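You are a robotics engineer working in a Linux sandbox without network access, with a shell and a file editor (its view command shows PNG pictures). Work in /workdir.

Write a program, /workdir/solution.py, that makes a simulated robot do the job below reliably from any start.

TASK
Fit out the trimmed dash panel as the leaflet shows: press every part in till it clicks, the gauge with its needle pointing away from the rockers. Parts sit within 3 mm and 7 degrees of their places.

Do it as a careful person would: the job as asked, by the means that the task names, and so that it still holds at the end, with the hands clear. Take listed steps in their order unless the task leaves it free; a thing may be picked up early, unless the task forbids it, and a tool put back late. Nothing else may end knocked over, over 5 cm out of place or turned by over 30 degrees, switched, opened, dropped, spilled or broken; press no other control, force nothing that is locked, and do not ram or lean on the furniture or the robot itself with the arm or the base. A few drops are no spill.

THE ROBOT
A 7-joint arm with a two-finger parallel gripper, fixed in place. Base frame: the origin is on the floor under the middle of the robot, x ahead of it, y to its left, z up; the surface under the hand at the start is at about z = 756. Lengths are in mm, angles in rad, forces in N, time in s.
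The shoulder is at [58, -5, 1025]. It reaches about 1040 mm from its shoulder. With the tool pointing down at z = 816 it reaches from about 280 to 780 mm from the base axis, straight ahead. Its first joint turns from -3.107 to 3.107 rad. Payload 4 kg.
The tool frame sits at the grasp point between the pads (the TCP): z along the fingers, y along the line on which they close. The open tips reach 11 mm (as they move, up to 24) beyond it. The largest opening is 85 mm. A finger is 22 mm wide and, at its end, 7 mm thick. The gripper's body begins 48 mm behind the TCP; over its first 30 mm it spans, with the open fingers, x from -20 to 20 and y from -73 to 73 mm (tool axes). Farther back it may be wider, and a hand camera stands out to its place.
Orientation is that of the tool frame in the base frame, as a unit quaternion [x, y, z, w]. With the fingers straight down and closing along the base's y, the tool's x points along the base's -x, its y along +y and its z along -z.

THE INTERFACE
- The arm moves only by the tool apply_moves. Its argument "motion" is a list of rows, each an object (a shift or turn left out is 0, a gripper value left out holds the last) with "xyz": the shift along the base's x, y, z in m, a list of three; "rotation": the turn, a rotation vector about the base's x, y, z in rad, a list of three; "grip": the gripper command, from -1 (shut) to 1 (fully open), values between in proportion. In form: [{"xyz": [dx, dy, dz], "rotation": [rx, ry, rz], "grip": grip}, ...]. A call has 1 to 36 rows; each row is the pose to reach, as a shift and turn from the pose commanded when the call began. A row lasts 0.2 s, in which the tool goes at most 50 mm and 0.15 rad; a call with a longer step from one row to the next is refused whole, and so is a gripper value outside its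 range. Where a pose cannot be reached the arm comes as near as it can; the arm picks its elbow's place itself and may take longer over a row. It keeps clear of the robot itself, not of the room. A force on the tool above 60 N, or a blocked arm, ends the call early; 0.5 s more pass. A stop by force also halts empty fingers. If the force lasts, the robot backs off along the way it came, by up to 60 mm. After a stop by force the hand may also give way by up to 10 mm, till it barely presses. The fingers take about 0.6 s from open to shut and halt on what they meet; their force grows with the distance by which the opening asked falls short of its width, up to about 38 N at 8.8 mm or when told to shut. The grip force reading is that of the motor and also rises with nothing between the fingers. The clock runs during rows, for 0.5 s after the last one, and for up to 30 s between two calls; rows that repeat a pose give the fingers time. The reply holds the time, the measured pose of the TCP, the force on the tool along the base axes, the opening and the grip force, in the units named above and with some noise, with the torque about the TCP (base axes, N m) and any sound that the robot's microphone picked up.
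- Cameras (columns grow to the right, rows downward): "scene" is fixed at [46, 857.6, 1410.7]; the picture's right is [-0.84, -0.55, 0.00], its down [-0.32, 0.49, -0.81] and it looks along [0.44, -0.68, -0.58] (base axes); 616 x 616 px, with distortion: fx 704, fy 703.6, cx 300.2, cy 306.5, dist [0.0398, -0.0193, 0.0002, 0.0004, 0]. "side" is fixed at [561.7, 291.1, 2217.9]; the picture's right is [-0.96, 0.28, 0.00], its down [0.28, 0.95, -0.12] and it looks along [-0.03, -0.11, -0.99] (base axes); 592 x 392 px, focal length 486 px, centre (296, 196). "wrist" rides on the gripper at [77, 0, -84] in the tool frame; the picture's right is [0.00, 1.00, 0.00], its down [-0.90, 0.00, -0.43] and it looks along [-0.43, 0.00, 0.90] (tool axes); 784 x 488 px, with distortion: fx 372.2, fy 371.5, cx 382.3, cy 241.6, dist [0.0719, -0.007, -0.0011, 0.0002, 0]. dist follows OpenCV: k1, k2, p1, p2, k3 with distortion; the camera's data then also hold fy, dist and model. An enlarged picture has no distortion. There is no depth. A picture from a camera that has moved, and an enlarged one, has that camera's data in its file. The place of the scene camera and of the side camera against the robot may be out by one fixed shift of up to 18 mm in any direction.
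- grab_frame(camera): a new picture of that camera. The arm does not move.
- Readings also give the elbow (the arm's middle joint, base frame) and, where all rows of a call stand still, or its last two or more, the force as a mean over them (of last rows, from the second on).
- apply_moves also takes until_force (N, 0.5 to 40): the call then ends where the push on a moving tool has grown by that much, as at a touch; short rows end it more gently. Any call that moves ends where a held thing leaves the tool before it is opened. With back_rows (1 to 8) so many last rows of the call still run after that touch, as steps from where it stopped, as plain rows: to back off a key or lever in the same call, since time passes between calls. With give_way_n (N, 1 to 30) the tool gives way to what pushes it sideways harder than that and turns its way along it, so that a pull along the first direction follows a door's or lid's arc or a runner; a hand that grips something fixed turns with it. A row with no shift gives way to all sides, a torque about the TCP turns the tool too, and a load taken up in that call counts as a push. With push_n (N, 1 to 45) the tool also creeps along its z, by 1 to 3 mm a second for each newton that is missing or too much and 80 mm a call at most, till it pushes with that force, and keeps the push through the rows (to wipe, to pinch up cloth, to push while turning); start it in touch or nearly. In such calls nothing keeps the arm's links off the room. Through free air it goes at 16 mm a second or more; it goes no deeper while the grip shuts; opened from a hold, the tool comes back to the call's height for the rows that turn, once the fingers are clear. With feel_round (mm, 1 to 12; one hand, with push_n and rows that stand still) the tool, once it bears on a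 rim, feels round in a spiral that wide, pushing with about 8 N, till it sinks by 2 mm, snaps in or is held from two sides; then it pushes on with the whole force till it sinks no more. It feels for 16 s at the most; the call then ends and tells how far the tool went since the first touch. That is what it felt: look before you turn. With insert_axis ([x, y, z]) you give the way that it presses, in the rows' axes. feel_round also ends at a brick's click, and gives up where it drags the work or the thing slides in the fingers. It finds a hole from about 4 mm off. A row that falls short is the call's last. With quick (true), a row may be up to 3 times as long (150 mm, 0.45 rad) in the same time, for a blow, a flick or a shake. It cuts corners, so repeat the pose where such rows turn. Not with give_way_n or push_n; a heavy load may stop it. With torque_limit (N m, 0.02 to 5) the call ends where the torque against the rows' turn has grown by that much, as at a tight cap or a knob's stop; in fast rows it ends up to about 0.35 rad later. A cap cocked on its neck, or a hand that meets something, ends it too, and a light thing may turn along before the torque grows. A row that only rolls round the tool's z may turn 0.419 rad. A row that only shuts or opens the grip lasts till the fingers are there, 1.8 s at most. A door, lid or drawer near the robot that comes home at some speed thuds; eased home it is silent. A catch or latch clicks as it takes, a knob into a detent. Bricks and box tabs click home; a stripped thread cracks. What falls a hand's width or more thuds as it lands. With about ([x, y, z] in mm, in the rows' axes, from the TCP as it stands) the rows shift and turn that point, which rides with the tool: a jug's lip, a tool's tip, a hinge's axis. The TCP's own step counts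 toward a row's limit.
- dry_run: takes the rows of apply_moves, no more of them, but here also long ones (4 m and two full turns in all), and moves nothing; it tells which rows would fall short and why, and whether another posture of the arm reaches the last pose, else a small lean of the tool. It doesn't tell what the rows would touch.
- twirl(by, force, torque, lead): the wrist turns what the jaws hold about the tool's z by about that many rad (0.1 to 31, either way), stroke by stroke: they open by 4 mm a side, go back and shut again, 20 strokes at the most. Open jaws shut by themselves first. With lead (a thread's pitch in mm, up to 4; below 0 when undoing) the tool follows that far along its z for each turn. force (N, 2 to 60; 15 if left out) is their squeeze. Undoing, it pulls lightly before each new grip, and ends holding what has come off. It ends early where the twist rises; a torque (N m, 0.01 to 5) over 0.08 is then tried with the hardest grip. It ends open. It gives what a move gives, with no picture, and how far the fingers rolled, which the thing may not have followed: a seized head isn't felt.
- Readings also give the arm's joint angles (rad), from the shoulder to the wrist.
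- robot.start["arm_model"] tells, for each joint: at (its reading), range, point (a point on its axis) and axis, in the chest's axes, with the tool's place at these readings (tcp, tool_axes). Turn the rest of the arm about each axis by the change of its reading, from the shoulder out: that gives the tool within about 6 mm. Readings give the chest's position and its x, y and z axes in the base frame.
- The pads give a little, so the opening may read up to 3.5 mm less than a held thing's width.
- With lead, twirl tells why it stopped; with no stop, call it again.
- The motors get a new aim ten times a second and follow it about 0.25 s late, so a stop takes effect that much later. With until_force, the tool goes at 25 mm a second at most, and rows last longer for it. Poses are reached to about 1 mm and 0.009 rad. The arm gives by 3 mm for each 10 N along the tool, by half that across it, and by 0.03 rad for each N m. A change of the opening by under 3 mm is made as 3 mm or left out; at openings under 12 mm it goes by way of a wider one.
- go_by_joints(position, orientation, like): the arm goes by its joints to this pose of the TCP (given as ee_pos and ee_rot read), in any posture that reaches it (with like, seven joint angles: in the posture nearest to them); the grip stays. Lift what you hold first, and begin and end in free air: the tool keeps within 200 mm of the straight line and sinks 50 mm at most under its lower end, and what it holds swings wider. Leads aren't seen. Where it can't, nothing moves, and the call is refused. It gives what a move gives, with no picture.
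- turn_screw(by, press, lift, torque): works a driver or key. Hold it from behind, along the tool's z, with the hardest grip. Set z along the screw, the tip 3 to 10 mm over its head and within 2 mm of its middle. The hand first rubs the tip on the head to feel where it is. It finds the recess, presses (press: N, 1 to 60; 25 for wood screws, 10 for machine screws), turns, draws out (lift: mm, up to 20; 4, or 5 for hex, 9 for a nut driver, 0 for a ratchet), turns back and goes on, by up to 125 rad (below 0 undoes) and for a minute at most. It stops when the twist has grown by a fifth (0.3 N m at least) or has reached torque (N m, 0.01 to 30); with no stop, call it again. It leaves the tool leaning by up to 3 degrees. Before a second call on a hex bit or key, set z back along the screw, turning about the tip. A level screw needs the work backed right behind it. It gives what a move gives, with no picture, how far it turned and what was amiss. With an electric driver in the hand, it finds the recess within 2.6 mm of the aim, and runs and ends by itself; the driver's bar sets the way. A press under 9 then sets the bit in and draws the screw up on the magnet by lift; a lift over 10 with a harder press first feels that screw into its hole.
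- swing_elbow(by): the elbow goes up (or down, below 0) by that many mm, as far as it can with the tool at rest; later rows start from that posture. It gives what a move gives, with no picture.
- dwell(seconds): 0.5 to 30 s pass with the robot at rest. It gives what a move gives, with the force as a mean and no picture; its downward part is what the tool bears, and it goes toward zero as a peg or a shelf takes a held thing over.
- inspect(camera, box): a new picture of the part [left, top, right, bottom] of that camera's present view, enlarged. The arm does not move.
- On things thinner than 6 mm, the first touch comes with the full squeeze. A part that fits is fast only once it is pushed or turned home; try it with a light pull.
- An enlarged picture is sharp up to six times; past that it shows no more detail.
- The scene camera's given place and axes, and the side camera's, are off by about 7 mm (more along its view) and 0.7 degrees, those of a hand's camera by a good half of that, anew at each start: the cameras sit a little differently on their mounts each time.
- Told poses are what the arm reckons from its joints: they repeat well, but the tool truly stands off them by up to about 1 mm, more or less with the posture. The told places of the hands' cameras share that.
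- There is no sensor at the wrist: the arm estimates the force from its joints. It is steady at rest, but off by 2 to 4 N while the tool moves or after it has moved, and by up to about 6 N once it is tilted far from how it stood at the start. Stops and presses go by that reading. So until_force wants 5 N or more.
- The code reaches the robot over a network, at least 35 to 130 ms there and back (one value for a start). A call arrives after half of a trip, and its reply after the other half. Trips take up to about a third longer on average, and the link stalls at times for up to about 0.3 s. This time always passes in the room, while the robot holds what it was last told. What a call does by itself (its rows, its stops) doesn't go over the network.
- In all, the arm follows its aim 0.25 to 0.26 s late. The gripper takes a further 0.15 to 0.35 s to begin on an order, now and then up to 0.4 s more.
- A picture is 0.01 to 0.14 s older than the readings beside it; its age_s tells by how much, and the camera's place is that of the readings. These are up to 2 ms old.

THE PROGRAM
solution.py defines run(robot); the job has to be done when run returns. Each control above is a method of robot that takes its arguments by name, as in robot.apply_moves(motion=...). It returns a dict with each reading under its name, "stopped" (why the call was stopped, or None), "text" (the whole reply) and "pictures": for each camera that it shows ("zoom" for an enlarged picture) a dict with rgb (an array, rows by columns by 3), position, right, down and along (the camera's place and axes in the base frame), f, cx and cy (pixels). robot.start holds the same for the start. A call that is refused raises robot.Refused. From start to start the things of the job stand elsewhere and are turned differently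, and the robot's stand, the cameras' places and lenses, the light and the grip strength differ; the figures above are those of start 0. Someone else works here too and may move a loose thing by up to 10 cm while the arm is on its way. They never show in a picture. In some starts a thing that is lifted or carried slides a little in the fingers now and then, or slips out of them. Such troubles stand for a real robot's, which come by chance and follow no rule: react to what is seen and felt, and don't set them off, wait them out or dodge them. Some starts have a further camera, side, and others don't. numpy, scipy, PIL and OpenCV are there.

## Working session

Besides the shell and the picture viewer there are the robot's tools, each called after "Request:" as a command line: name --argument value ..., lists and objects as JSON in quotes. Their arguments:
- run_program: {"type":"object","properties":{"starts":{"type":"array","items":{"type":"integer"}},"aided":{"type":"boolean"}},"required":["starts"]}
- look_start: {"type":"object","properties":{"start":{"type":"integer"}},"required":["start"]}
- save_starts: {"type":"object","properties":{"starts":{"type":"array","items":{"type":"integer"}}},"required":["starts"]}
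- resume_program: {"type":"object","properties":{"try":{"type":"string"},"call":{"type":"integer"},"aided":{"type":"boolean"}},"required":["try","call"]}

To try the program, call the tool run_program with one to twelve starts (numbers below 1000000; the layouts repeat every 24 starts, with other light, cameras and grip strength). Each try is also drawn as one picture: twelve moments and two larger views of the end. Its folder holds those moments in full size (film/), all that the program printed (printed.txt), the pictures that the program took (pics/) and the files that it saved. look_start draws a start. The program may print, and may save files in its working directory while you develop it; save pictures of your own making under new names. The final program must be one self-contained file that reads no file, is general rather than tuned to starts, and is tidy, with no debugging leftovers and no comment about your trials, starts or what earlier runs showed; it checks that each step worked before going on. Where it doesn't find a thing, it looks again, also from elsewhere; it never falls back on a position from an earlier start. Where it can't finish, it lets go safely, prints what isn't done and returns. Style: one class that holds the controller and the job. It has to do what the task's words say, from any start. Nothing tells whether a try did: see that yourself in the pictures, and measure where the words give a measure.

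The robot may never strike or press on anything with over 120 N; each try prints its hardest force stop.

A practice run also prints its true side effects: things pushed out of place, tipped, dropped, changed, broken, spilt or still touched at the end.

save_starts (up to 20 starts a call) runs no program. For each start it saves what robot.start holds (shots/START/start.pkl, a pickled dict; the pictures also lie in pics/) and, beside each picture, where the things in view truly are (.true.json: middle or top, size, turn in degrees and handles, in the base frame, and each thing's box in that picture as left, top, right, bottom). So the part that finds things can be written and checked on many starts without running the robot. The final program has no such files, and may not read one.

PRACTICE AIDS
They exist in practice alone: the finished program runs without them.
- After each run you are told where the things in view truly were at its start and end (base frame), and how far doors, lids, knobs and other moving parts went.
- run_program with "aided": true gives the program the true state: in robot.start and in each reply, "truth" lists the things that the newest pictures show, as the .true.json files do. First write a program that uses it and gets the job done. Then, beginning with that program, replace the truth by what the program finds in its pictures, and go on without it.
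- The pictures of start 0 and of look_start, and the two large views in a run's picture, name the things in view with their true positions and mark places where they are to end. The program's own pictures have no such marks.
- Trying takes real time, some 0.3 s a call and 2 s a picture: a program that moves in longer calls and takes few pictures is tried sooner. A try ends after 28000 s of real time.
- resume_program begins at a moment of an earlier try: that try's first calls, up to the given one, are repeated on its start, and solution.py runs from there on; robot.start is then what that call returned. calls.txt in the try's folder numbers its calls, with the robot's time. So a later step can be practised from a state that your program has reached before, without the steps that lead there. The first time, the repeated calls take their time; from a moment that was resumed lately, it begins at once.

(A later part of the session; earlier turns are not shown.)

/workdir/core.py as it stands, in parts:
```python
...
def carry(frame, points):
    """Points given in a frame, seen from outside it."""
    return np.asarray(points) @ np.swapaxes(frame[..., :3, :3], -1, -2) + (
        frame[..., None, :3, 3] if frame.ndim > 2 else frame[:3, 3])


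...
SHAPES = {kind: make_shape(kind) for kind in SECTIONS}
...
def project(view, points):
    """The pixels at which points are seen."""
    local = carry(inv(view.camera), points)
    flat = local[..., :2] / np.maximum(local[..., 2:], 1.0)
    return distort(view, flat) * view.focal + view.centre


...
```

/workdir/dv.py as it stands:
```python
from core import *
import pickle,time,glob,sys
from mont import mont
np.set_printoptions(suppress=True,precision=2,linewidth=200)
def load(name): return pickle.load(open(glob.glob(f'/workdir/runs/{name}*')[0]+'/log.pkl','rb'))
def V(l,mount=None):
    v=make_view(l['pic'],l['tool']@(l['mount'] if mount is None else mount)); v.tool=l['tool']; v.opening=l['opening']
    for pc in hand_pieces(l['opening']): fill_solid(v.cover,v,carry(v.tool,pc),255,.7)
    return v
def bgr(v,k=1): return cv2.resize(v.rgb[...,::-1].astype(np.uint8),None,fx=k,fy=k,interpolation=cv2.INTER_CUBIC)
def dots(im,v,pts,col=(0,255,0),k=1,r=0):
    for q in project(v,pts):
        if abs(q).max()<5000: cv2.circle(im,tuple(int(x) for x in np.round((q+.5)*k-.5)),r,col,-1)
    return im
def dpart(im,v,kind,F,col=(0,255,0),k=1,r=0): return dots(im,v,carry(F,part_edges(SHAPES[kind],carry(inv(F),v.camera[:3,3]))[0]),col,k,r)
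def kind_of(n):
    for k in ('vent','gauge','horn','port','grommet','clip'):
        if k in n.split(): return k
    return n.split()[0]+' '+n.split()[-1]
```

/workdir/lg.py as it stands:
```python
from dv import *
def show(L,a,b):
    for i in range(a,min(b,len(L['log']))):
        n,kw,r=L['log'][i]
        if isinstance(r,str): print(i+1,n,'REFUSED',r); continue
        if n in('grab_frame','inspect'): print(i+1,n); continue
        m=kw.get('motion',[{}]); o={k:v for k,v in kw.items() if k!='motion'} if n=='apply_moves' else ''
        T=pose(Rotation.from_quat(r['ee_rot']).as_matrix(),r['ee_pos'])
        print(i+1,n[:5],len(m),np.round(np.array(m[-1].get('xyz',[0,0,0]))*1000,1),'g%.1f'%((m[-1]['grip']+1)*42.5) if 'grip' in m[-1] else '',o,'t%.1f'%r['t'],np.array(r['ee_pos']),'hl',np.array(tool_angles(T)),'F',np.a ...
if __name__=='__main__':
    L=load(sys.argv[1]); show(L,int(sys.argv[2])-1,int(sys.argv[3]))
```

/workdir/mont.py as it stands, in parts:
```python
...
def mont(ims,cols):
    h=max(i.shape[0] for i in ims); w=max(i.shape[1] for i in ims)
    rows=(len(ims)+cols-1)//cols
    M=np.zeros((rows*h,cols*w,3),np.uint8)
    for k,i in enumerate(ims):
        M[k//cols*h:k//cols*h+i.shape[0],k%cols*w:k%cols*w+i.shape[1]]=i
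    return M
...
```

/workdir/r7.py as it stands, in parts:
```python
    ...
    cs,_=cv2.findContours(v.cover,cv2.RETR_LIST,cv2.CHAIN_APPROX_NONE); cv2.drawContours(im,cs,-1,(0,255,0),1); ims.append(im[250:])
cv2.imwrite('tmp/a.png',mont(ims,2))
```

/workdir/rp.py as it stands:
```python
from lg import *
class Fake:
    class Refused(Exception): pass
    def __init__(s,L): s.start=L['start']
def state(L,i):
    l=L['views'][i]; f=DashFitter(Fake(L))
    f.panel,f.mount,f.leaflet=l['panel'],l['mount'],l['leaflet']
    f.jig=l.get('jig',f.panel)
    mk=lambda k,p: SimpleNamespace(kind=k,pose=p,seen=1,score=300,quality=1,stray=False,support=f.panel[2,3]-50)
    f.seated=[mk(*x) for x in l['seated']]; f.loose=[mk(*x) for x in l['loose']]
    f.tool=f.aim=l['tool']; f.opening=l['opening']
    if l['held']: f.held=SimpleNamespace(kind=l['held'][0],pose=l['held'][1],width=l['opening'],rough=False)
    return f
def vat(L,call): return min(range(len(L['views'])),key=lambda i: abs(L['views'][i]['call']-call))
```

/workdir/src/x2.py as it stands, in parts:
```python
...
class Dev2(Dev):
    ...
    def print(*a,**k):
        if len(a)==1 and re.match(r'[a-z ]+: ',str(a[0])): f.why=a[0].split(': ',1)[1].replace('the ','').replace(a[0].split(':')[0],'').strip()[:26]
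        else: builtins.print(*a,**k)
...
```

Request:
run_program --starts '[20,19,26,27,28,29]' --aided true

```text
start 20: the program ran to its end; ended at 2228 s after 1191 calls; force stops 0; side effects: dp clip1 on the floor; picture: runs/021_start20/film.png
truly, at the start (base frame, mm): round air vent middle [271.0, 569.0, 754.0], turned -149.0 degrees; round air vent middle [179.0, 461.0, 754.0], turned -129.0 degrees; round gauge middle [659.0, 238.0, 755.0], turned 113.0 degrees; orange horn button middle [646.0, 68.0, 754.0], turned -101.0 degrees; white accessory port middle [559.0, 106.0, 753.0], turned -10.0 degrees; cable grommet middle [366.0, 518.0, 749.0], turned 14.0 degrees; cable grommet middle [45.0, 583.0, 749.0], turned -145.0 degrees; white push clip middle [135.0, 312.0, 751.0], turned 39.0 degrees; white push clip middle [190.0, 295.0, 751.0], turned -6.0 degrees; white push clip middle [-14.0, 512.0, 751.0], turned -39.0 degrees; white push clip middle [121.0, 348.0, 751.0], turned 138.0 degrees; red pilot lens middle [318.0, 167.0, 753.0], turned 0.0 degrees; red rocker middle [386.0, 65.0, 755.0], turned -38.0 degrees; yellow pilot lens middle [632.0, -1.0, 753.0], turned 31.0 degrees; yellow rocker middle [541.0, 346.0, 755.0], turned 118.0 degrees; green pilot lens middle [340.0, 129.0, 753.0], turned 107.0 degrees
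truly, at the end (base frame, mm): round air vent middle [345.0, 413.0, 786.0], turned -148.0 degrees; round air vent middle [483.0, 274.0, 786.0], turned -87.0 degrees; round gauge middle [418.0, 347.0, 784.0], turned -44.0 degrees; orange horn button middle [297.0, 379.0, 789.0], turned 115.0 degrees; white accessory port middle [449.0, 226.0, 786.0], turned 25.0 degrees; cable grommet middle [267.0, 345.0, 789.0], turned 14.0 degrees; cable grommet middle [416.0, 196.0, 789.0], turned -64.0 degrees; white push clip middle [230.0, 361.0, 787.0], turned 68.0 degrees; white push clip middle [59.0, 279.0, 7.0], turned -13.0 degrees; white push clip middle [340.0, 471.0, 787.0], turned -83.0 degrees; white push clip middle [542.0, 269.0, 787.0], turned 141.0 degrees; red pilot lens middle [340.0, 350.0, 789.0], turned 1.0 degrees; red rocker middle [305.0, 314.0, 787.0], turned -46.0 degrees; yellow pilot lens middle [367.0, 323.0, 789.0], turned -59.0 degrees; yellow rocker middle [331.0, 288.0, 787.0], turned 135.0 degrees; green pilot lens middle [394.0, 296.0, 789.0], turned 97.0 degrees
> vent #23 79s x0.92 DROP R#34 S X#49:0.82 snap@26
> vent #65 134s X#75:0.75!-1.0 R#80D#81 S X#101:0.71!0.3 snap@26
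> gauge #118 118s x0.80 R#123[is no longer where it was] S X#139:0.58 DROP R#147 S X#162:0.65^ H0.76/1 snap@26
> yellow lens #203 129s x0.72 DROP R#214 S X#230:0.66!0.2 R#235D#236 S X#257:0.69 snap@21
> yellow rocker #335 299s x0.72 DROP R#346 S*3 X#366:0.70!0.1^ PINCHl-0.0,w0.0,b3.7 R#371D#372 S X#391:0.70!0.1 R#394[fingers met something besi] S X#411:0.72!0.1 R#416D#417 S X#438:0.32!-0.9{WRONG 171,155} X#448:0.77 snap@22
> horn #505 281s x0.77 DROP R#516 S X#531:0.60!-0.7 PINCHl0.0,w0.0,b1.5 R#536D#537 S X#556:0.41!-1.0{WRONG 173,40} X#566:0.37!-1.0{WRONG 164,37} X#576:0.63!-0.7 R#581D#582 S X#601:0.43!-1.0{WRONG 179,97} X#611:0.37!-1.0{WRONG 160,97} X#621:0.70!0.3 snap@22
> port #639 84s x0.82 DROP R#650 S X#667:0.69!0.1 snap@21
> grommet #683 52s S X#695:0.81 snap@23
> grommet #712 112s S*3 X#729:0.83 DROP R#737 S X#752:0.79!0.4 snap@23
> clip #767 71s x0.80 DROP R#778 S X#794:0.83!0.4 snap@18
> clip #809 48s X#819:0.74 snap@16
> clip #836 65s x0.81 thud@-0 DROP R#847 S X#862:0.77 snap@22
> clip #879 516s S*11 X#910:0.27!0.4^{WRONG 203,66} X#919:0.27!0.4^{WRONG 203,67} X#928:0.32!0.2{WRONG 208,77} X#937:0.30!-0.3^{WRONG 201,106} X#946:0.35!0.2^{WRONG 196,77} X#955:0.33!0.2{WRONG 208,77} X#964:0.20!0.2^{WRONG 210,77} X#973:0.29!-0.2^{WRONG 193,102} X#982:0.33!0.2{WRONG 208,76} X#991:0.29!0.2^{WRONG 205,76} X#1000:0.66!-0.1^{WRONG 
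Stopped, as no clip was found.
Not fitted: clip.
cpu 441.3 calls 1191 t 2228.2 feels 3 swings 19

start 19: the program ran to its end; ended at 1848 s after 978 calls; force stops 0; side effects: none; picture: runs/021_start19/film.png
truly, at the start (base frame, mm): round air vent middle [109.0, 653.0, 754.0], turned -28.0 degrees; round air vent middle [322.0, 606.0, 754.0], turned -13.0 degrees; round gauge middle [671.0, 145.0, 755.0], turned -76.0 degrees; orange horn button middle [892.0, 37.0, 754.0], turned 103.0 degrees; white accessory port middle [744.0, 241.0, 753.0], turned 117.0 degrees; cable grommet middle [358.0, 242.0, 749.0], turned -155.0 degrees; cable grommet middle [287.0, 689.0, 749.0], turned 48.0 degrees; white push clip middle [137.0, 444.0, 751.0], turned 148.0 degrees; white push clip middle [289.0, 414.0, 751.0], turned 174.0 degrees; white push clip middle [431.0, 231.0, 751.0], turned 84.0 degrees; white push clip middle [202.0, 383.0, 751.0], turned -88.0 degrees; red pilot lens middle [734.0, 71.0, 753.0], turned 134.0 degrees; red rocker middle [533.0, 51.0, 755.0], turned 139.0 degrees; yellow pilot lens middle [844.0, 70.0, 753.0], turned -176.0 degrees; yellow rocker middle [766.0, 157.0, 755.0], turned -29.0 degrees; green pilot lens middle [662.0, 256.0, 753.0], turned -88.0 degrees
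truly, at the end (base frame, mm): round air vent middle [450.0, 449.0, 786.0], turned -24.0 degrees; round air vent middle [589.0, 310.0, 786.0], turned -19.0 degrees; round gauge middle [523.0, 383.0, 784.0], turned -45.0 degrees; orange horn button middle [402.0, 415.0, 789.0], turned 99.0 degrees; white accessory port middle [555.0, 262.0, 786.0], turned -61.0 degrees; cable grommet middle [521.0, 232.0, 789.0], turned 7.0 degrees; cable grommet middle [373.0, 381.0, 789.0], turned 39.0 degrees; white push clip middle [446.0, 507.0, 787.0], turned 144.0 degrees; white push clip middle [335.0, 397.0, 787.0], turned 175.0 degrees; white push clip middle [537.0, 195.0, 787.0], turned 146.0 degrees; white push clip middle [648.0, 305.0, 787.0], turned 162.0 degrees; red pilot lens middle [446.0, 386.0, 789.0], turned 134.0 degrees; red rocker middle [410.0, 350.0, 787.0], turned 135.0 degrees; yellow pilot lens middle [472.0, 359.0, 789.0], turned 47.0 degrees; yellow rocker middle [437.0, 323.0, 787.0], turned -44.0 degrees; green pilot lens middle [499.0, 332.0, 789.0], turned -88.0 degrees
> vent #23 127s x0.91 DROP R#34 S X#49:0.72 R#51[is no longer where it was] S X#65:0.78 snap@20
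> gauge #104 96s x0.73 DROP R#115 S X#130:0.60!0.2 H0.77/58 H0.76/0 snap@20
> yellow lens #178 123s x0.63 DROP R#189 S X#204:0.60!0.3 R#209D#210 S X#229:0.64 snap@17
> yellow rocker #304 164s x0.76 DROP R#315 S*3 X#334:0.66!-1.0 R#339D#340 S X#361:0.63!0.1 snap@19
> horn #417 70s x0.79 DROP R#428 S X#442:0.60 snap@17
> port #459 149s x0.76 DROP R#470 S*3 X#488:0.35!-0.1^{WRONG 142,16} S X#499:0.56!0.1 R#504D#505 S X#524:0.64!0.1 snap@25
> grommet #564 127s x0.93 DROP R#575 S X#590:0.69!0.4 R#595D#596 S X#617:0.74 snap@24
> clip #633 69s x0.78 DROP R#644 S X#659:0.67 snap@14
> clip #674 190s X#683:0.20!0.7^{WRONG 196,43} x0.49{WRONG 2,180} x- x- x- x- X#704:0.75!0.4 PINCHl-0.0,w0.0,b5.3 R#709D#710 S X#728:0.26!0.0^{WRONG 206,87} X#738:0.00{WRONG 85,180} X#748:0.72!0.4 snap@19
> clip #767 50s X#778:0.56 snap@18
> clip #795 394s x0.50{WRONG 3,180} X#809:0.60!-1.0 R#814D#815 S X#833:0.23!-0.4{WRONG 161,113} X#843:0.70!-1.0 R#848D#849 S X#868:0.24!-0.7{WRONG 154,138} X#879:0.68!0.0 R#884D#885 S X#903:0.30!-0.5^{WRONG 149,118} X#913:0.63!0.4 DROP R#921 S X#936:0.69!-0.0 R#941D#942 S X#961:0.63!0.3 snap@17
All parts have clicked in.
cpu 274.7 calls 978 t 1848.4 feels 1 swings 12

start 26: the program ran to its end; ended at 3726 s after 1855 calls; force stops 0; side effects: none; picture: runs/021_start26/film.png
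truly, at the start (base frame, mm): round air vent middle [209.0, 609.0, 754.0], turned -72.0 degrees; round air vent middle [169.0, 718.0, 754.0], turned -146.0 degrees; round gauge middle [781.0, 214.0, 755.0], turned 125.0 degrees; orange horn button middle [629.0, 255.0, 754.0], turned 138.0 degrees; white accessory port middle [691.0, 174.0, 753.0], turned -47.0 degrees; cable grommet middle [-14.0, 647.0, 749.0], turned 173.0 degrees; cable grommet middle [145.0, 485.0, 749.0], turned 95.0 degrees; white push clip middle [212.0, 206.0, 751.0], turned -13.0 degrees; white push clip middle [147.0, 331.0, 751.0], turned -137.0 degrees; white push clip middle [193.0, 269.0, 751.0], turned 118.0 degrees; white push clip middle [43.0, 663.0, 751.0], turned -18.0 degrees; red pilot lens middle [571.0, 250.0, 753.0], turned 26.0 degrees; red rocker middle [548.0, 386.0, 755.0], turned 167.0 degrees; yellow pilot lens middle [548.0, 152.0, 753.0], turned -157.0 degrees; yellow rocker middle [599.0, 177.0, 755.0], turned 8.0 degrees; green pilot lens middle [617.0, 37.0, 753.0], turned 80.0 degrees
truly, at the end (base frame, mm): round air vent middle [448.0, 309.0, 786.0], turned -71.0 degrees; round air vent middle [310.0, 448.0, 786.0], turned -124.0 degrees; round gauge middle [383.0, 382.0, 784.0], turned -47.0 degrees; orange horn button middle [262.0, 414.0, 789.0], turned -48.0 degrees; white accessory port middle [415.0, 261.0, 786.0], turned -44.0 degrees; cable grommet middle [232.0, 380.0, 789.0], turned 171.0 degrees; cable grommet middle [381.0, 231.0, 789.0], turned 39.0 degrees; white push clip middle [507.0, 304.0, 787.0], turned -12.0 degrees; white push clip middle [305.0, 506.0, 787.0], turned -135.0 degrees; white push clip middle [195.0, 396.0, 787.0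], turned 15.0 degrees; white push clip middle [369.0, 231.0, 804.0], turned 1.0 degrees; red pilot lens middle [305.0, 385.0, 789.0], turned 24.0 degrees; red rocker middle [270.0, 349.0, 787.0], turned 135.0 degrees; yellow pilot lens middle [332.0, 358.0, 789.0], turned -175.0 degrees; yellow rocker middle [296.0, 323.0, 787.0], turned -45.0 degrees; green pilot lens middle [359.0, 331.0, 789.0], turned 78.0 degrees
> vent #23 86s x0.94 DROP R#34 S X#49:0.80 snap@26
> gauge #84 84s x0.76 DROP R#95 S X#110:0.72 H0.75/-2 snap@28
> yellow lens #147 66s x0.77 DROP R#158 S X#173:0.69^ snap@22
> yellow rocker #245 76s x0.78 DROP R#256 S X#271:0.80^ snap@24
> blue rocker #305 66s x0.82? R#310[is no longer where it was] S X#325:0.77? snap@24
> horn #340 589s x0.80 DROP R#351 S X#366:0.43!-1.0{WRONG 706,4} X#376:0.27!-0.6^{WRONG 459,50} X#386:0.35!-0.7^{WRONG 484,45} X#396:0.48!-1.0{WRONG 709,13} X#406:0.24!-0.7^{WRONG 493,43} X#416:0.35!-0.8^{WRONG 516,41} X#426:0.20!-0.9^{WRONG 531,20} X#436:0.00{WRONG 626,180} X#446:0.37{WRONG 625,178} X#456:0.49!-1.0{WRONG 708,9} R#461[fingers di
> port #601 166s x0.85 DROP R#612 S X#628:0.32!0.4{WRONG 5,15} X#638:0.72!0.1 R#643D#644 S X#663:0.77!0.2 snap@23
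> grommet #701 78s x0.91 DROP R#712 S X#727:0.82^ snap@23
> clip #744 71s x- x0.83 DROP R#757 S X#772:0.79 snap@18
> clip #789 44s X#799:0.77 snap@18
> clip #814 220s x0.51{WRONG 2,180} X#828:0.79!-1.0 R#833D#834 S X#854:0.73!0.4 DROP R#862 S X#877:0.74!-1.0^ R#882D#883 S X#903:0.78!0.4 snap@22
> clip #920 1950s S*7 X#944:0.78 DROP R#952 S X#967:0.00{WRONG 170,62} X#978:0.00{WRONG 176,62} X#989:0.46!0.9{WRONG 168,43} R#991[is no longer where it was] S X#1006:0.00{WRONG 170,62} X#1016:0.00{WRONG 176,62} X#1026:0.56{WRONG 169,53} R#1028[is no longer where it was] S X#1043:0.00{WRONG 170,62} X#1053:0.00{WRONG 175,62} X#1063:0.48{WRONG 169,
Stopped, as the clip could not be fitted.
Not fitted: clip.
cpu 517.1 calls 1855 t 3726.3 feels 0 swings 41

start 27: the program ran to its end; ended at 341 s after 159 calls; force stops 0; side effects: dp vent0 on the floor; picture: runs/021_start27/film.png
truly, at the start (base frame, mm): round air vent middle [247.0, 273.0, 754.0], turned -89.0 degrees; round air vent middle [266.0, 643.0, 754.0], turned 44.0 degrees; round gauge middle [870.0, 299.0, 755.0], turned -8.0 degrees; orange horn button middle [615.0, -82.0, 754.0], turned 56.0 degrees; white accessory port middle [665.0, 126.0, 753.0], turned -155.0 degrees; cable grommet middle [319.0, 568.0, 749.0], turned 88.0 degrees; cable grommet middle [61.0, 718.0, 749.0], turned 81.0 degrees; white push clip middle [42.0, 618.0, 751.0], turned -77.0 degrees; white push clip middle [230.0, 470.0, 751.0], turned -94.0 degrees; white push clip middle [135.0, 654.0, 751.0], turned 83.0 degrees; white push clip middle [123.0, 398.0, 751.0], turned 82.0 degrees; red pilot lens middle [405.0, 168.0, 753.0], turned -77.0 degrees; red rocker middle [806.0, 48.0, 755.0], turned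 150.0 degrees; yellow pilot lens middle [489.0, 31.0, 753.0], turned -137.0 degrees; yellow rocker middle [765.0, 180.0, 755.0], turned 169.0 degrees; green pilot lens middle [577.0, 368.0, 753.0], turned 178.0 degrees
truly, at the end (base frame, mm): round air vent middle [254.0, -157.0, 14.0], turned -103.0 degrees; round air vent middle [380.0, 448.0, 786.0], turned 43.0 degrees; round gauge middle [870.0, 299.0, 755.0], turned -8.0 degrees; orange horn button middle [615.0, -82.0, 754.0], turned 56.0 degrees; white accessory port middle [665.0, 126.0, 753.0], turned -155.0 degrees; cable grommet middle [319.0, 568.0, 749.0], turned 88.0 degrees; cable grommet middle [61.0, 718.0, 749.0], turned 81.0 degrees; white push clip middle [42.0, 618.0, 751.0], turned -77.0 degrees; white push clip middle [230.0, 470.0, 751.0], turned -94.0 degrees; white push clip middle [135.0, 654.0, 751.0], turned 83.0 degrees; white push clip middle [123.0, 398.0, 751.0], turned 82.0 degrees; red pilot lens middle [405.0, 168.0, 753.0], turned -77.0 degrees; red rocker middle [806.0, 48.0, 755.0], turned 150.0 degrees; yellow pilot lens middle [489.0, 31.0, 753.0], turned -137.0 degrees; yellow rocker middle [765.0, 180.0, 755.0], turned 169.0 degrees; green pilot lens middle [577.0, 368.0, 753.0], turned 178.0 degrees
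> vent #23 83s x0.94 DROP R#34 S X#49:0.85 snap@16
> vent #64 209s S*3 X#81:0.00{WRONG 172,0} S*3 X#97:0.02{WRONG 283,0} S*29 S
Stopped, as no vent was found.
Not fitted: vent, gauge, red lens, yellow lens, green lens, blue lens, red rocker, yellow rocker, green rocker, blue rocker, horn, port, grommet, grommet, clip, clip, clip, clip.
cpu 82.9 calls 159 t 341.4 feels 0 swings 1

start 28: the program ran to its end; ended at 1684 s after 904 calls; force stops 0; side effects: none; picture: runs/021_start28/film.png
truly, at the start (base frame, mm): round air vent middle [453.0, 559.0, 754.0], turned 153.0 degrees; round air vent middle [658.0, 428.0, 754.0], turned -86.0 degrees; round gauge middle [627.0, -265.0, 755.0], turned 174.0 degrees; orange horn button middle [393.0, -57.0, 754.0], turned -134.0 degrees; white accessory port middle [727.0, -397.0, 753.0], turned 44.0 degrees; cable grommet middle [708.0, 117.0, 749.0], turned 148.0 degrees; cable grommet middle [480.0, 375.0, 749.0], turned 100.0 degrees; white push clip middle [360.0, 442.0, 751.0], turned 52.0 degrees; white push clip middle [599.0, 425.0, 751.0], turned 78.0 degrees; white push clip middle [551.0, 449.0, 751.0], turned -148.0 degrees; white push clip middle [396.0, 55.0, 751.0], turned 158.0 degrees; red pilot lens middle [544.0, -269.0, 753.0], turned -168.0 degrees; red rocker middle [757.0, -210.0, 755.0], turned 110.0 degrees; yellow pilot lens middle [344.0, -258.0, 753.0], turned 169.0 degrees; yellow rocker middle [488.0, -130.0, 755.0], turned 178.0 degrees; green pilot lens middle [586.0, -114.0, 753.0], turned 71.0 degrees
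truly, at the end (base frame, mm): 
> vent #23 74s x0.97 DROP R#34 S X#48:0.88 snap@24
> vent #64 62s X#74:0.83 snap@28
> gauge #90 82s x0.77 DROP R#101 S X#116:0.69 F H0.80/-0 snap@26
> yellow lens #155 228s x0.73 DROP R#166 S X#181:0.69!-0.1 R#183[is no longer where it was] S X#199:0.66!-0.1green lens X#209:0.68!-0.1 R#211[is no longer where it was] S X#226:0.66!-0.1 R#231D#232 S X#251:0.69!0.2 snap@18
> green lens #269 115s S X#282:0.65!-0.1 PINCHl-0.0,w0.0,b5.7 R#287D#288 S X#308:0.69!-0.1 snap@21
> yellow rocker #363 82s x0.82 DROP R#374 S X#389:0.76^ snap@22
> horn #443 248s x0.78 DROP R#454 S X#469:0.50!-1.0{WRONG 482,36} X#479:0.00{WRONG 132,135} X#489:0.49!-1.0{WRONG 394,43} X#499:0.66!-0.7 R#504D#505 S X#524:0.53!-1.0{WRONG 558,93} X#534:0.46!-1.0{WRONG 343,104} X#544:0.72!0.3 snap@-0
> port #561 166s x0.86 DROP R#572 S X#588:0.68!0.1 R#593D#594 S X#613:0.34!0.4{WRONG 4,18} X#623:0.67!0.1 snap@22
> grommet #657 70s x0.87 DROP R#668 S X#684:0.76^ snap@23
> clip #699 66s x0.84 DROP R#710 S X#725:0.71 F snap@15
> clip #762 129s x0.85 DROP R#773 S X#788:0.76!-1.0 R#793D#794 S X#814:0.77!0.3 snap@19
> clip #831 127s S*35 S
Stopped, as no clip was found.
Not fitted: clip.
cpu 241.4 calls 904 t 1683.7 feels 3 swings 11

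start 29: the program ran to its end; ended at 724 s after 399 calls; force stops 0; side effects: dp switch yellow on the floor; picture: runs/021_start29/film.png
truly, at the start (base frame, mm): round air vent middle [627.0, -18.0, 754.0], turned -15.0 degrees; round air vent middle [702.0, -69.0, 754.0], turned 39.0 degrees; round gauge middle [163.0, -197.0, 755.0], turned 2.0 degrees; orange horn button middle [360.0, -460.0, 754.0], turned 143.0 degrees; white accessory port middle [101.0, -740.0, 753.0], turned 30.0 degrees; cable grommet middle [681.0, -308.0, 749.0], turned -115.0 degrees; cable grommet middle [413.0, -115.0, 749.0], turned -161.0 degrees; white push clip middle [501.0, -148.0, 751.0], turned -3.0 degrees; white push clip middle [433.0, 72.0, 751.0], turned 39.0 degrees; white push clip middle [455.0, -389.0, 751.0], turned 175.0 degrees; white push clip middle [526.0, -53.0, 751.0], turned -108.0 degrees; red pilot lens middle [-75.0, -454.0, 753.0], turned 51.0 degrees; red rocker middle [8.0, -664.0, 755.0], turned 173.0 degrees; yellow pilot lens middle [226.0, -496.0, 753.0], turned -79.0 degrees; yellow rocker middle [273.0, -120.0, 755.0], turned 176.0 degrees; green pilot lens middle [196.0, -525.0, 753.0], turned 10.0 degrees
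truly, at the end (base frame, mm): round air vent middle [412.0, -274.0, 786.0], turned -14.0 degrees; round air vent middle [273.0, -413.0, 786.0], turned 50.0 degrees; round gauge middle [346.0, -347.0, 784.0], turned -134.0 degrees; orange horn button middle [360.0, -460.0, 754.0], turned 143.0 degrees; white accessory port middle [101.0, -740.0, 753.0], turned 30.0 degrees; cable grommet middle [681.0, -308.0, 749.0], turned -115.0 degrees; cable grommet middle [413.0, -115.0, 749.0], turned -161.0 degrees; white push clip middle [501.0, -148.0, 751.0], turned -3.0 degrees; white push clip middle [433.0, 72.0, 751.0], turned 39.0 degrees; white push clip middle [455.0, -389.0, 751.0], turned 175.0 degrees; white push clip middle [526.0, -53.0, 751.0], turned -108.0 degrees; red pilot lens middle [349.0, -269.0, 789.0], turned 52.0 degrees; red rocker middle [314.0, -234.0, 787.0], turned -136.0 degrees; yellow pilot lens middle [322.0, -296.0, 789.0], turned -159.0 degrees; yellow rocker middle [327.0, 357.0, 11.0], turned 64.0 degrees; green pilot lens middle [295.0, -323.0, 789.0], turned 8.0 degrees
> vent #23 86s x0.96 DROP R#34 S X#49:0.90 snap@21
> gauge #82 180s x0.72 DROP R#93 S X#108:0.76!-1.0 R#113D#114 S X#136:0.75!0.2 H0.77/141 H0.78/1 snap@20
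> yellow lens #181 124s x0.79 DROP R#192 S*3 X#211:0.71!0.2 R#216D#217 S X#236:0.71!0.2 snap@22
> yellow rocker #310 156s x0.84 DROP R#321 S*36 S
Stopped, as no yellow rocker was found.
Not fitted: yellow rocker, green rocker, blue rocker, horn, port, grommet, grommet, clip, clip, clip, clip.
cpu 86.3 calls 399 t 724.3 feels 0 swings 3
```

```bash
cd /workdir && cat q3.py; python q3.py 021_start27 | head -30; python lg.py 021_start27 24 36 | cut -c1-190; echo; python lg.py 021_start20 836 848 | cut -c1-190
```

```text
from dv import *
# report every change of a part's true place that happens away from the fingers
def changes(name):
    L=load(name); prev={}
    for i,(n,kw,r) in enumerate([('start',{},L['start'])]+L['log']):
        if isinstance(r,str) or not r.get('truth'): continue
        if 'ee_pos' in r: tool=np.array(r['ee_pos'])
        names={}
        for t in r['truth']: names.setdefault(t['name'],[]).append(t)
        for nm,ts in names.items():
            old=prev.get(nm,[])
            for t in ts:
                c=np.array(t['centre'],float)
                if not old:
                    if t.get('tilt',0)>10: print(name,i,'first seen tipped',nm,c,t['tilt'])
                    continue
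                o=min(old,key=lambda o:norm(np.array(o['centre'])-c)); d=norm(np.array(o['centre'])-c)
                if (d>3 or abs(o.get('tilt',0)-t.get('tilt',0))>10) and c[2]<765 and o['centre'][2]<765:
                    print(name,i,n,nm,np.array(o['centre']),o.get('tilt'),'->',c,t.get('tilt'),'tool',tool,'dist %.0f'%norm(tool-c))
            prev[nm]=ts+[o for o in old if min(norm(np.array(o['centre'])-t['centre']) for t in ts)>3 and len(ts)<(4 if 'clip' in nm else 2 if 'vent' in nm or 'grommet' in nm else 1)]
for n in sys.argv[1:]: changes(n)
021_start27 34 apply_moves round air vent [167.  32. 117.] 106 -> [ 254. -157.   14.] 180 tool [361.4 422.1 868.9] dist 1038
24 apply 11 [ 127.8 -249.4 -187.1] g85.0 {} t52.1 [233.9 250.8 839. ] hl [0.96 0.  ] F [ 0.2 -0.5  0.6] w 85.1 0.0  
25 grab_frame
26 inspect
27 apply 3 [ 13.4  20.7 -45.3] g68.0 {} t54.0 [247.8 272.1 793.4] hl [ 0.96 -0.  ] F [ 1.1  0.4 -0.8] w 68.4 0.2  
28 inspect
29 apply 6 [  0.5   0.2 -22. ]  {'until_force': 7} t56.1 [247.3 272.2 771.5] hl [ 0.96 -0.  ] F [-0.6 -2.  -0.1] w 68.4 0.0  
30 apply 1 [0. 0. 0.] g0.0 {} t57.8 [247.3 272.2 771.8] hl [ 0.96 -0.  ] F [-1.1 -1.1 -0.5] w 57.2 36.2  
31 apply 4 [ 0.  0. 45.]  {} t59.1 [247.8 272.2 817. ] hl [ 0.96 -0.  ] F [ 0.2 -1.1  0.1] w 57.2 36.4  
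32 apply 1 [17.8 23.5 17.9]  {} t59.9 [265.2 295.2 834.1] hl [ 0.96 -0.  ] F [ 0.9  0.4 -1.5] w 57.2 37.5  
33 apply 5 [ 95.6 126.3  34.4] g71.2 {} t61.6 [361.5 422.2 868.9] hl [ 0.96 -0.01] F [-0.2 -0.5 -0.8] w 71.6 0.1 thud 
34 apply 1 [0. 0. 0.] g0.0 {} t63.3 [361.4 422.1 868.9] hl [ 0.96 -0.  ] F [-0.3 -0.2 -1. ] w 0.0 29.8  
35 apply 3 [ 0.  0. 30.]  {} t64.5 [361.4 421.8 898.9] hl [ 0.96 -0.  ] F [-0.7 -0.1 -1.8] w 0.0 29.6  
36 apply 3 [  2.5   2.  -37.5] g85.0 {} t65.7 [363.6 424.1 861.4] hl [0.95 0.  ] F [-0.3  0.2 -0.4] w 84.7 0.0  

836 apply 3 [-1.1 -1.1 44.7]  {} t1643.4 [541.2 268.9 856.7] hl [1.4 0. ] F [-1.1 -0.4 -1. ] w 0.0 22.5  
837 apply 11 [-358.9    6.   -17.7] g85.0 {} t1646.2 [182.5 274.6 839.2] hl [ 1.23 -0.  ] F [ 0.1 -1.1  0.1] w 85.3 0.1  
838 grab_frame
839 inspect
840 apply 3 [  6.2  20.3 -43.5] g26.0 {} t1648.5 [188.3 295.  795.6] hl [1.23 0.  ] F [-0.9 -0.8  0.3] w 26.5 0.0  
841 inspect
842 apply 6 [  0.1   0.  -22.9]  {'until_force': 7} t1650.3 [188.6 295.3 772.7] hl [1.23 0.  ] F [-1.  -0.4  2.3] w 26.5 0.0  
843 apply 1 [0. 0. 0.] g0.0 {} t1651.5 [188.6 295.3 772.7] hl [ 1.23 -0.  ] F [-0.9 -0.4  2.3] w 15.6 28.0  
844 apply 4 [ 0.  0. 45.]  {} t1652.8 [188.4 295.1 817.8] hl [ 1.23 -0.  ] F [-1.1  0.2 -1.8] w 15.6 27.8  
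845 apply 4 [22.6 37.4 21.7]  {} t1654.2 [211.1 332.8 839.6] hl [ 0.83 -0.  ] F [-1.2 -0.8 -0.5] w 15.6 28.0  
846 apply 3 [17.  28.  16.2] g29.6 {} t1655.4 [228.7 360.4 855.6] hl [ 0.53 -0.  ] F [-2.1 -0.8 -0.5] w 29.6 0.1  
847 apply 1 [0. 0. 0.] g0.0 {} t1656.5 [228.7 360.2 855.5] hl [ 0.53 -0.  ] F [-2.2 -0.9 -0.4] w 0.0 22.3 thud 
848 apply 3 [ 0.  0. 30.]  {} t1657.7 [228.5 359.9 885.6] hl [ 0.53 -0.  ] F [-2.   1.  -2.5] w 0.0 21.9  
```

View /workdir/runs/021_start27/film.png

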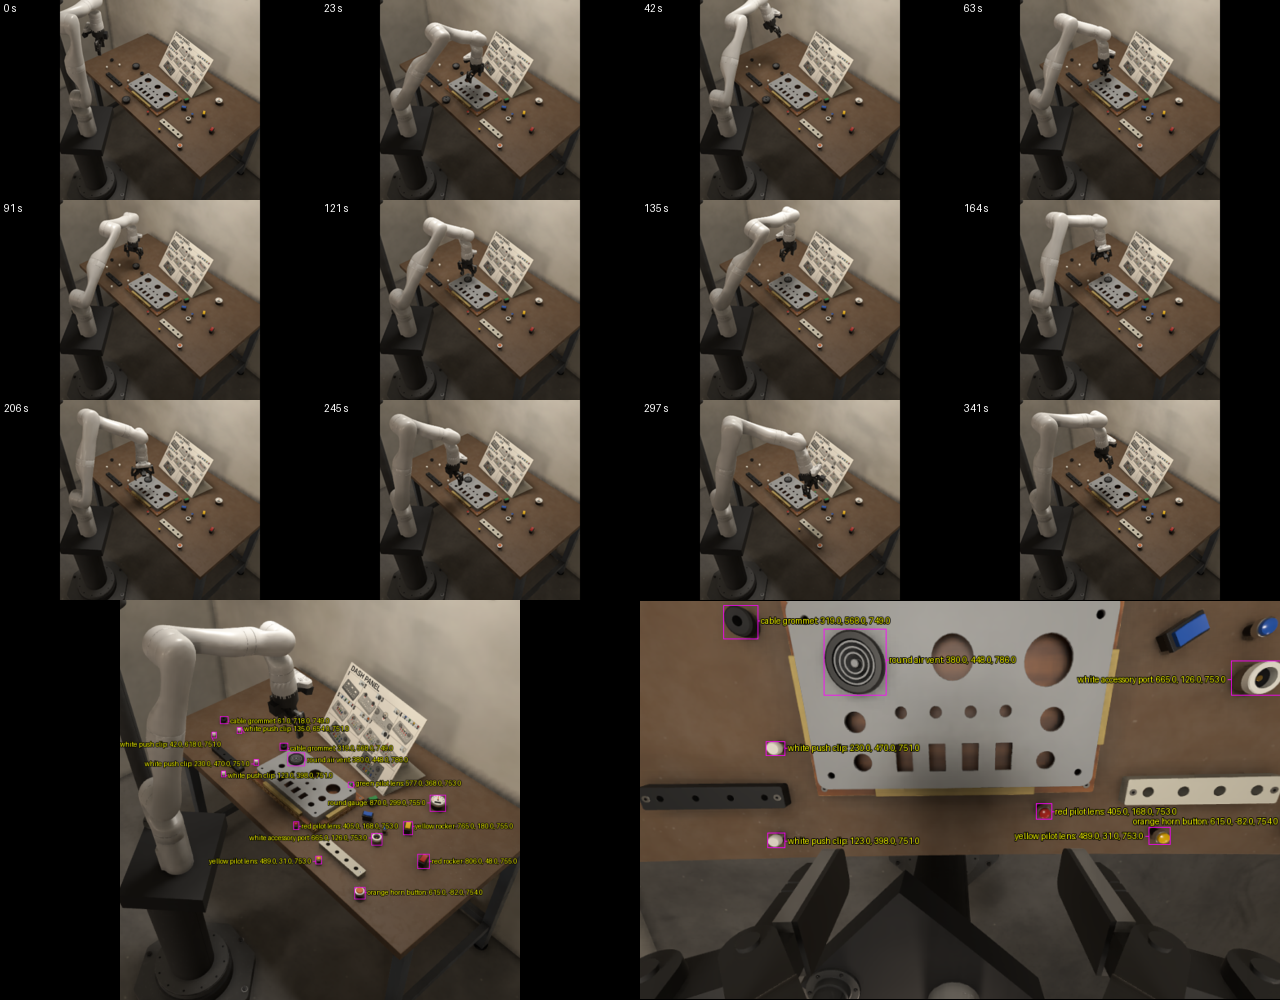

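```bash
cd /workdir && python q3.py 021_start28 | grep clip | cut -c1-200; cat > r8.py <<'E'
from rp import *
L=load(sys.argv[1]); a,b=int(sys.argv[2]),int(sys.argv[3])
for l in L['views']:
    if a<=l['call']<=b and l['tag'][0]=='look_at': print(l['call'],l['tag'][1],'loose',[(carry(inv(l['panel']),carry(F,SHAPES[k].waist)).round(0).tolist()) for k,F in l['loose']][:4],'T',[(carry(inv(l['panel']),t['centre']).round(0).tolist(),t['tilt']) for t in l['truth'] if sys.argv[4] in t['name'] and not abs(t['centre'][2]-787)<1.5])
E
python r8.py 021_start28 10 24 clip; python r8.py 021_start28 831 870 clip;  python r8.py 021_start26 950 990 clip
```

```text
021_start28 453 apply_moves white push clip [396.  55. 751.] 0 -> [191.  53.  57.] 180 tool [497.4 149.2 869.2] dist 873
021_start28 709 apply_moves white push clip [599. 425. 751.] 0 -> [575. 376. 751.] 0 tool [623.  243.2 856.6] dist 176
021_start28 799 apply_moves white push clip [ 541. -179.  756.] 76 -> [ 538. -185.  746.] 70 tool [ 529.4 -199.8  765.1] dist 26
15 view_bench loose [] T [([-341.0, -186.0, -39.0], 0), ([-325.0, 53.0, -39.0], 0), ([-349.0, 5.0, -39.0], 0), ([45.0, -149.0, -39.0], 0)]
17 view_bench loose [] T [([-341.0, -186.0, -39.0], 0), ([-325.0, 53.0, -39.0], 0), ([-349.0, 5.0, -39.0], 0), ([45.0, -149.0, -39.0], 0)]
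19 view_bench loose [] T [([-341.0, -186.0, -39.0], 0), ([-325.0, 53.0, -39.0], 0), ([-349.0, 5.0, -39.0], 0), ([45.0, -149.0, -39.0], 0)]
21 view_bench loose [] T [([-341.0, -186.0, -39.0], 0), ([-325.0, 53.0, -39.0], 0), ([-349.0, 5.0, -39.0], 0), ([45.0, -149.0, -39.0], 0)]
23 view_bench loose [] T [([-341.0, -186.0, -39.0], 0), ([-325.0, 53.0, -39.0], 0), ([-349.0, 5.0, -39.0], 0), ([45.0, -149.0, -39.0], 0)]
833 search loose [] T [([48.0, -354.0, -733.0], 180)]
835 search loose [] T [([48.0, -354.0, -733.0], 180)]
837 search loose [] T [([48.0, -354.0, -733.0], 180)]
839 view_bench loose [] T []
841 view_bench loose [] T [([48.0, -354.0, -733.0], 180)]
843 view_bench loose [] T [([48.0, -354.0, -733.0], 180)]
845 view_bench loose [] T [([48.0, -354.0, -733.0], 180)]
847 view_bench loose [] T [([48.0, -354.0, -733.0], 180)]
849 view_bench loose [] T [([48.0, -354.0, -733.0], 180)]
851 view_bench loose [] T [([48.0, -354.0, -733.0], 180)]
853 view_bench loose [] T [([48.0, -354.0, -733.0], 180)]
855 view_bench loose [] T [([48.0, -354.0, -733.0], 180)]
857 view_bench loose [] T []
859 view_bench loose [] T [([48.0, -354.0, -733.0], 180)]
861 view_bench loose [] T [([48.0, -354.0, -733.0], 180)]
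863 view_bench loose [] T [([48.0, -354.0, -733.0], 180)]
865 view_bench loose [] T [([48.0, -354.0, -733.0], 180)]
867 view_bench loose [] T [([48.0, -354.0, -733.0], 180)]
869 view_bench loose [] T [([48.0, -354.0, -733.0], 180)]
957 search loose [] T [([98.0, -70.0, 15.0], 62)]
959 examine_stray loose [[100.0, -75.0, 9.0]] T [([98.0, -70.0, 15.0], 62)]
963 examine_stray loose [] T [([98.0, -70.0, 15.0], 62)]
966 examine_stray loose [] T [([98.0, -70.0, 15.0], 62)]
969 examine_stray loose [[104.0, -81.0, 9.0]] T [([98.0, -70.0, 15.0], 62)]
974 examine_stray loose [[104.0, -81.0, 9.0]] T [([98.0, -70.0, 15.0], 62)]
977 examine_stray loose [[104.0, -81.0, 9.0]] T [([98.0, -70.0, 15.0], 62)]
980 examine_stray loose [[105.0, -74.0, 9.0]] T [([98.0, -70.0, 15.0], 62)]
984 examine_stray loose [] T [([98.0, -70.0, 15.0], 62)]
988 examine_stray loose [] T [([98.0, -70.0, 15.0], 62)]
```

View /workdir/runs/021_start28/film.png

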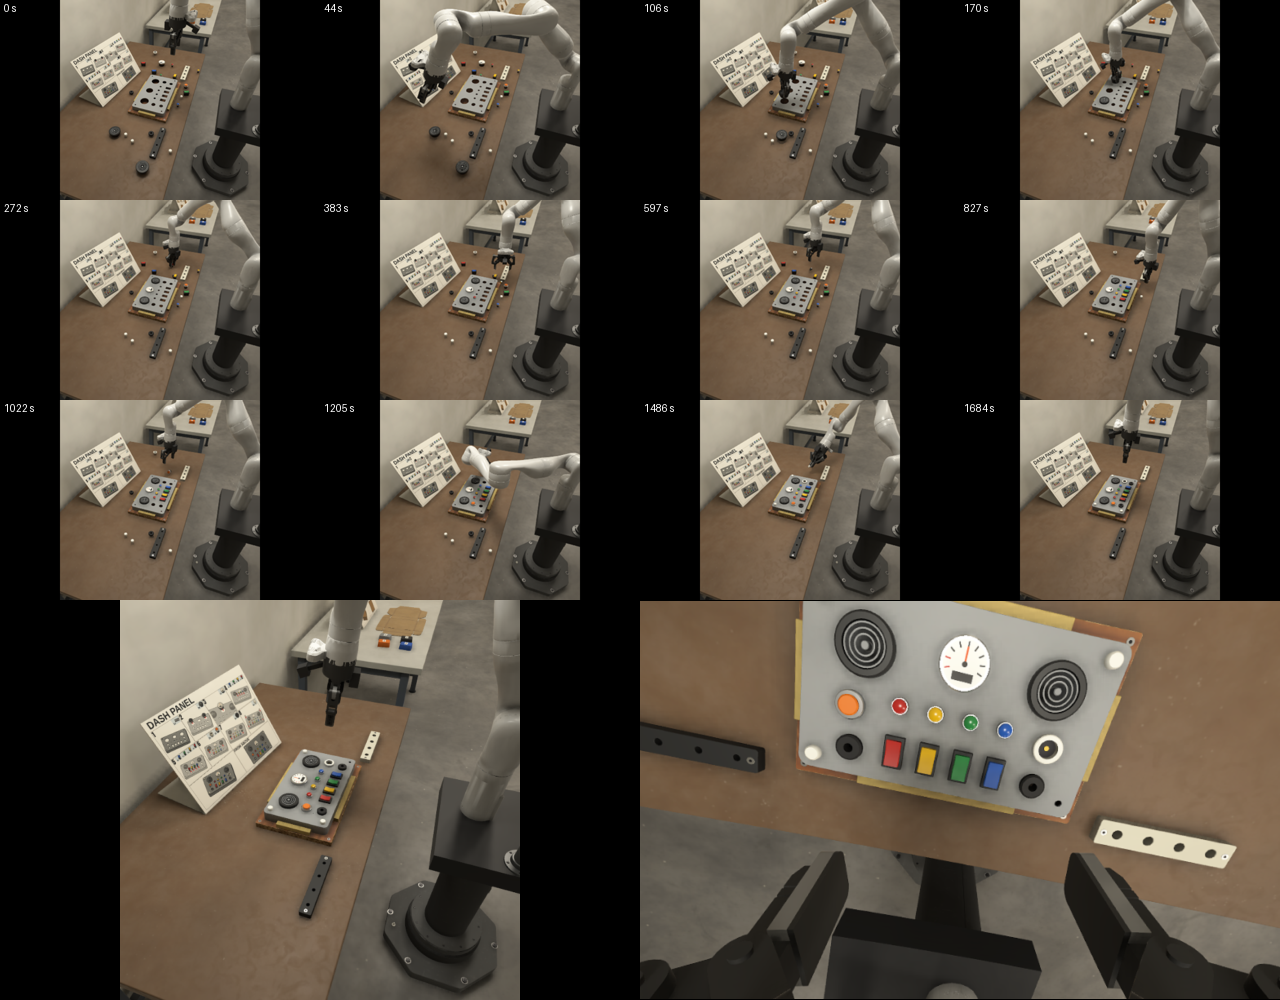

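```bash
cd /workdir && grep -h horn runs/021_start26/trace.txt | sed 's/ [chpe][0-9.]*([^)]*)//g' | cut -c1-900; tail -1 runs/021_start20/trace.txt | sed 's/ [chpe][0-9.]*([^)]*)//g' | cut -c300-1200; cat > r9.py <<'E'
from rp import *
ims=[]
for a in sys.argv[1:]:
    run,cs=a.split(':'); L=load(run)
    for c in cs.split(','):
        i=vat(L,int(c)); l=L['views'][i]; v=V(l); im=(255*(bgr(v)/255.)**0.7).astype(np.uint8)
        nx=L['views'][min(i+1,len(L['views'])-1)]
        for kind,F in nx['loose']:
            if carry(inv(v.camera),F[:3,3])[2]>30:
                dpart(im,v,kind,F); cv2.putText(im,kind,tuple(project(v,F[:3,3]).clip(-999,2000).astype(int).tolist()),0,.7,(255,255,0),2)
        cv2.putText(im,'%s %d %s'%(run[-2:],l['call'],l['tag'][1]),(3,22),0,.8,(0,255,255),2); ims.append(cv2.resize(im,None,fx=.66,fy=.66,interpolation=cv2.INTER_AREA))
cv2.imwrite('tmp/a.png',mont(ims,3))
E
python r9.py 021_start26:356,365,366,966,967,1026 021_start28:459,468,469 021_start20:546,556,1000
```

```text
horn #340 589s x0.80 l0.0,w-0.4,b8.2 DROP R#351[dropped] H-0.32 S X#366:0.43!-1.0{WRONG 706,4} X#376:0.27!-0.6^{WRONG 459,50} X#386:0.35!-0.7^{WRONG 484,45} X#396:0.48!-1.0{WRONG 709,13} X#406:0.24!-0.7^{WRONG 493,43} X#416:0.35!-0.8^{WRONG 516,41} X#426:0.20!-0.9^{WRONG 531,20} X#436:0.00{WRONG 626,180} X#446:0.37{WRONG 625,178} X#456:0.49!-1.0{WRONG 708,9} R#461[fingers did not close on] H-0.31 S X#477:0.00{WRONG 626,180} X#487:0.42!-0.9{WRONG 707,26} X#497:0.44!-1.0{WRONG 708,3} X#507:0.35{WRONG 626,179} X#517:0.45!-1.0{WRONG 706,6} X#527:0.00{WRONG 626,180} S S S S S X#546:0.66!-1.0 l1.0,w-0.1,b-2.8 R#551[must be grasped anew] DOWN#552 H-0.32 S X#573:0.44!-0.9{WRONG 543,80} X#583:0.73!0.2 l0.8,w-0.4,b4.2 snap@23
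 208,76} X#991:0.29!0.2^{WRONG 205,76} X#1000:0.66!-0.1^{WRONG 223,98} R#1002[is no longer where it was] H-0.11 S X#1016:0.26!0.4{WRONG 204,69} X#1025:0.30!0.2^{WRONG 207,77} X#1034:0.31!-0.2^{WRONG 201,103} X#1043:0.22!0.8^{WRONG 198,41} X#1052:0.29!0.3^{WRONG 203,70} X#1061:0.25!0.3{WRONG 203,71} S X#1072:0.30!0.2^{WRONG 200,76} X#1081:0.31!0.1{WRONG 203,86} X#1090:0.25!-0.4{WRONG 203,113} S S S S S S S S S S X#1120:0.32!0.2{WRONG 208,78} X#1129:0.29!-0.2^{WRONG 193,102} X#1138:0.23!0.8^{WRONG 194,41} S S S S S S S S S S S S S S S S S S S S S S S S S
```

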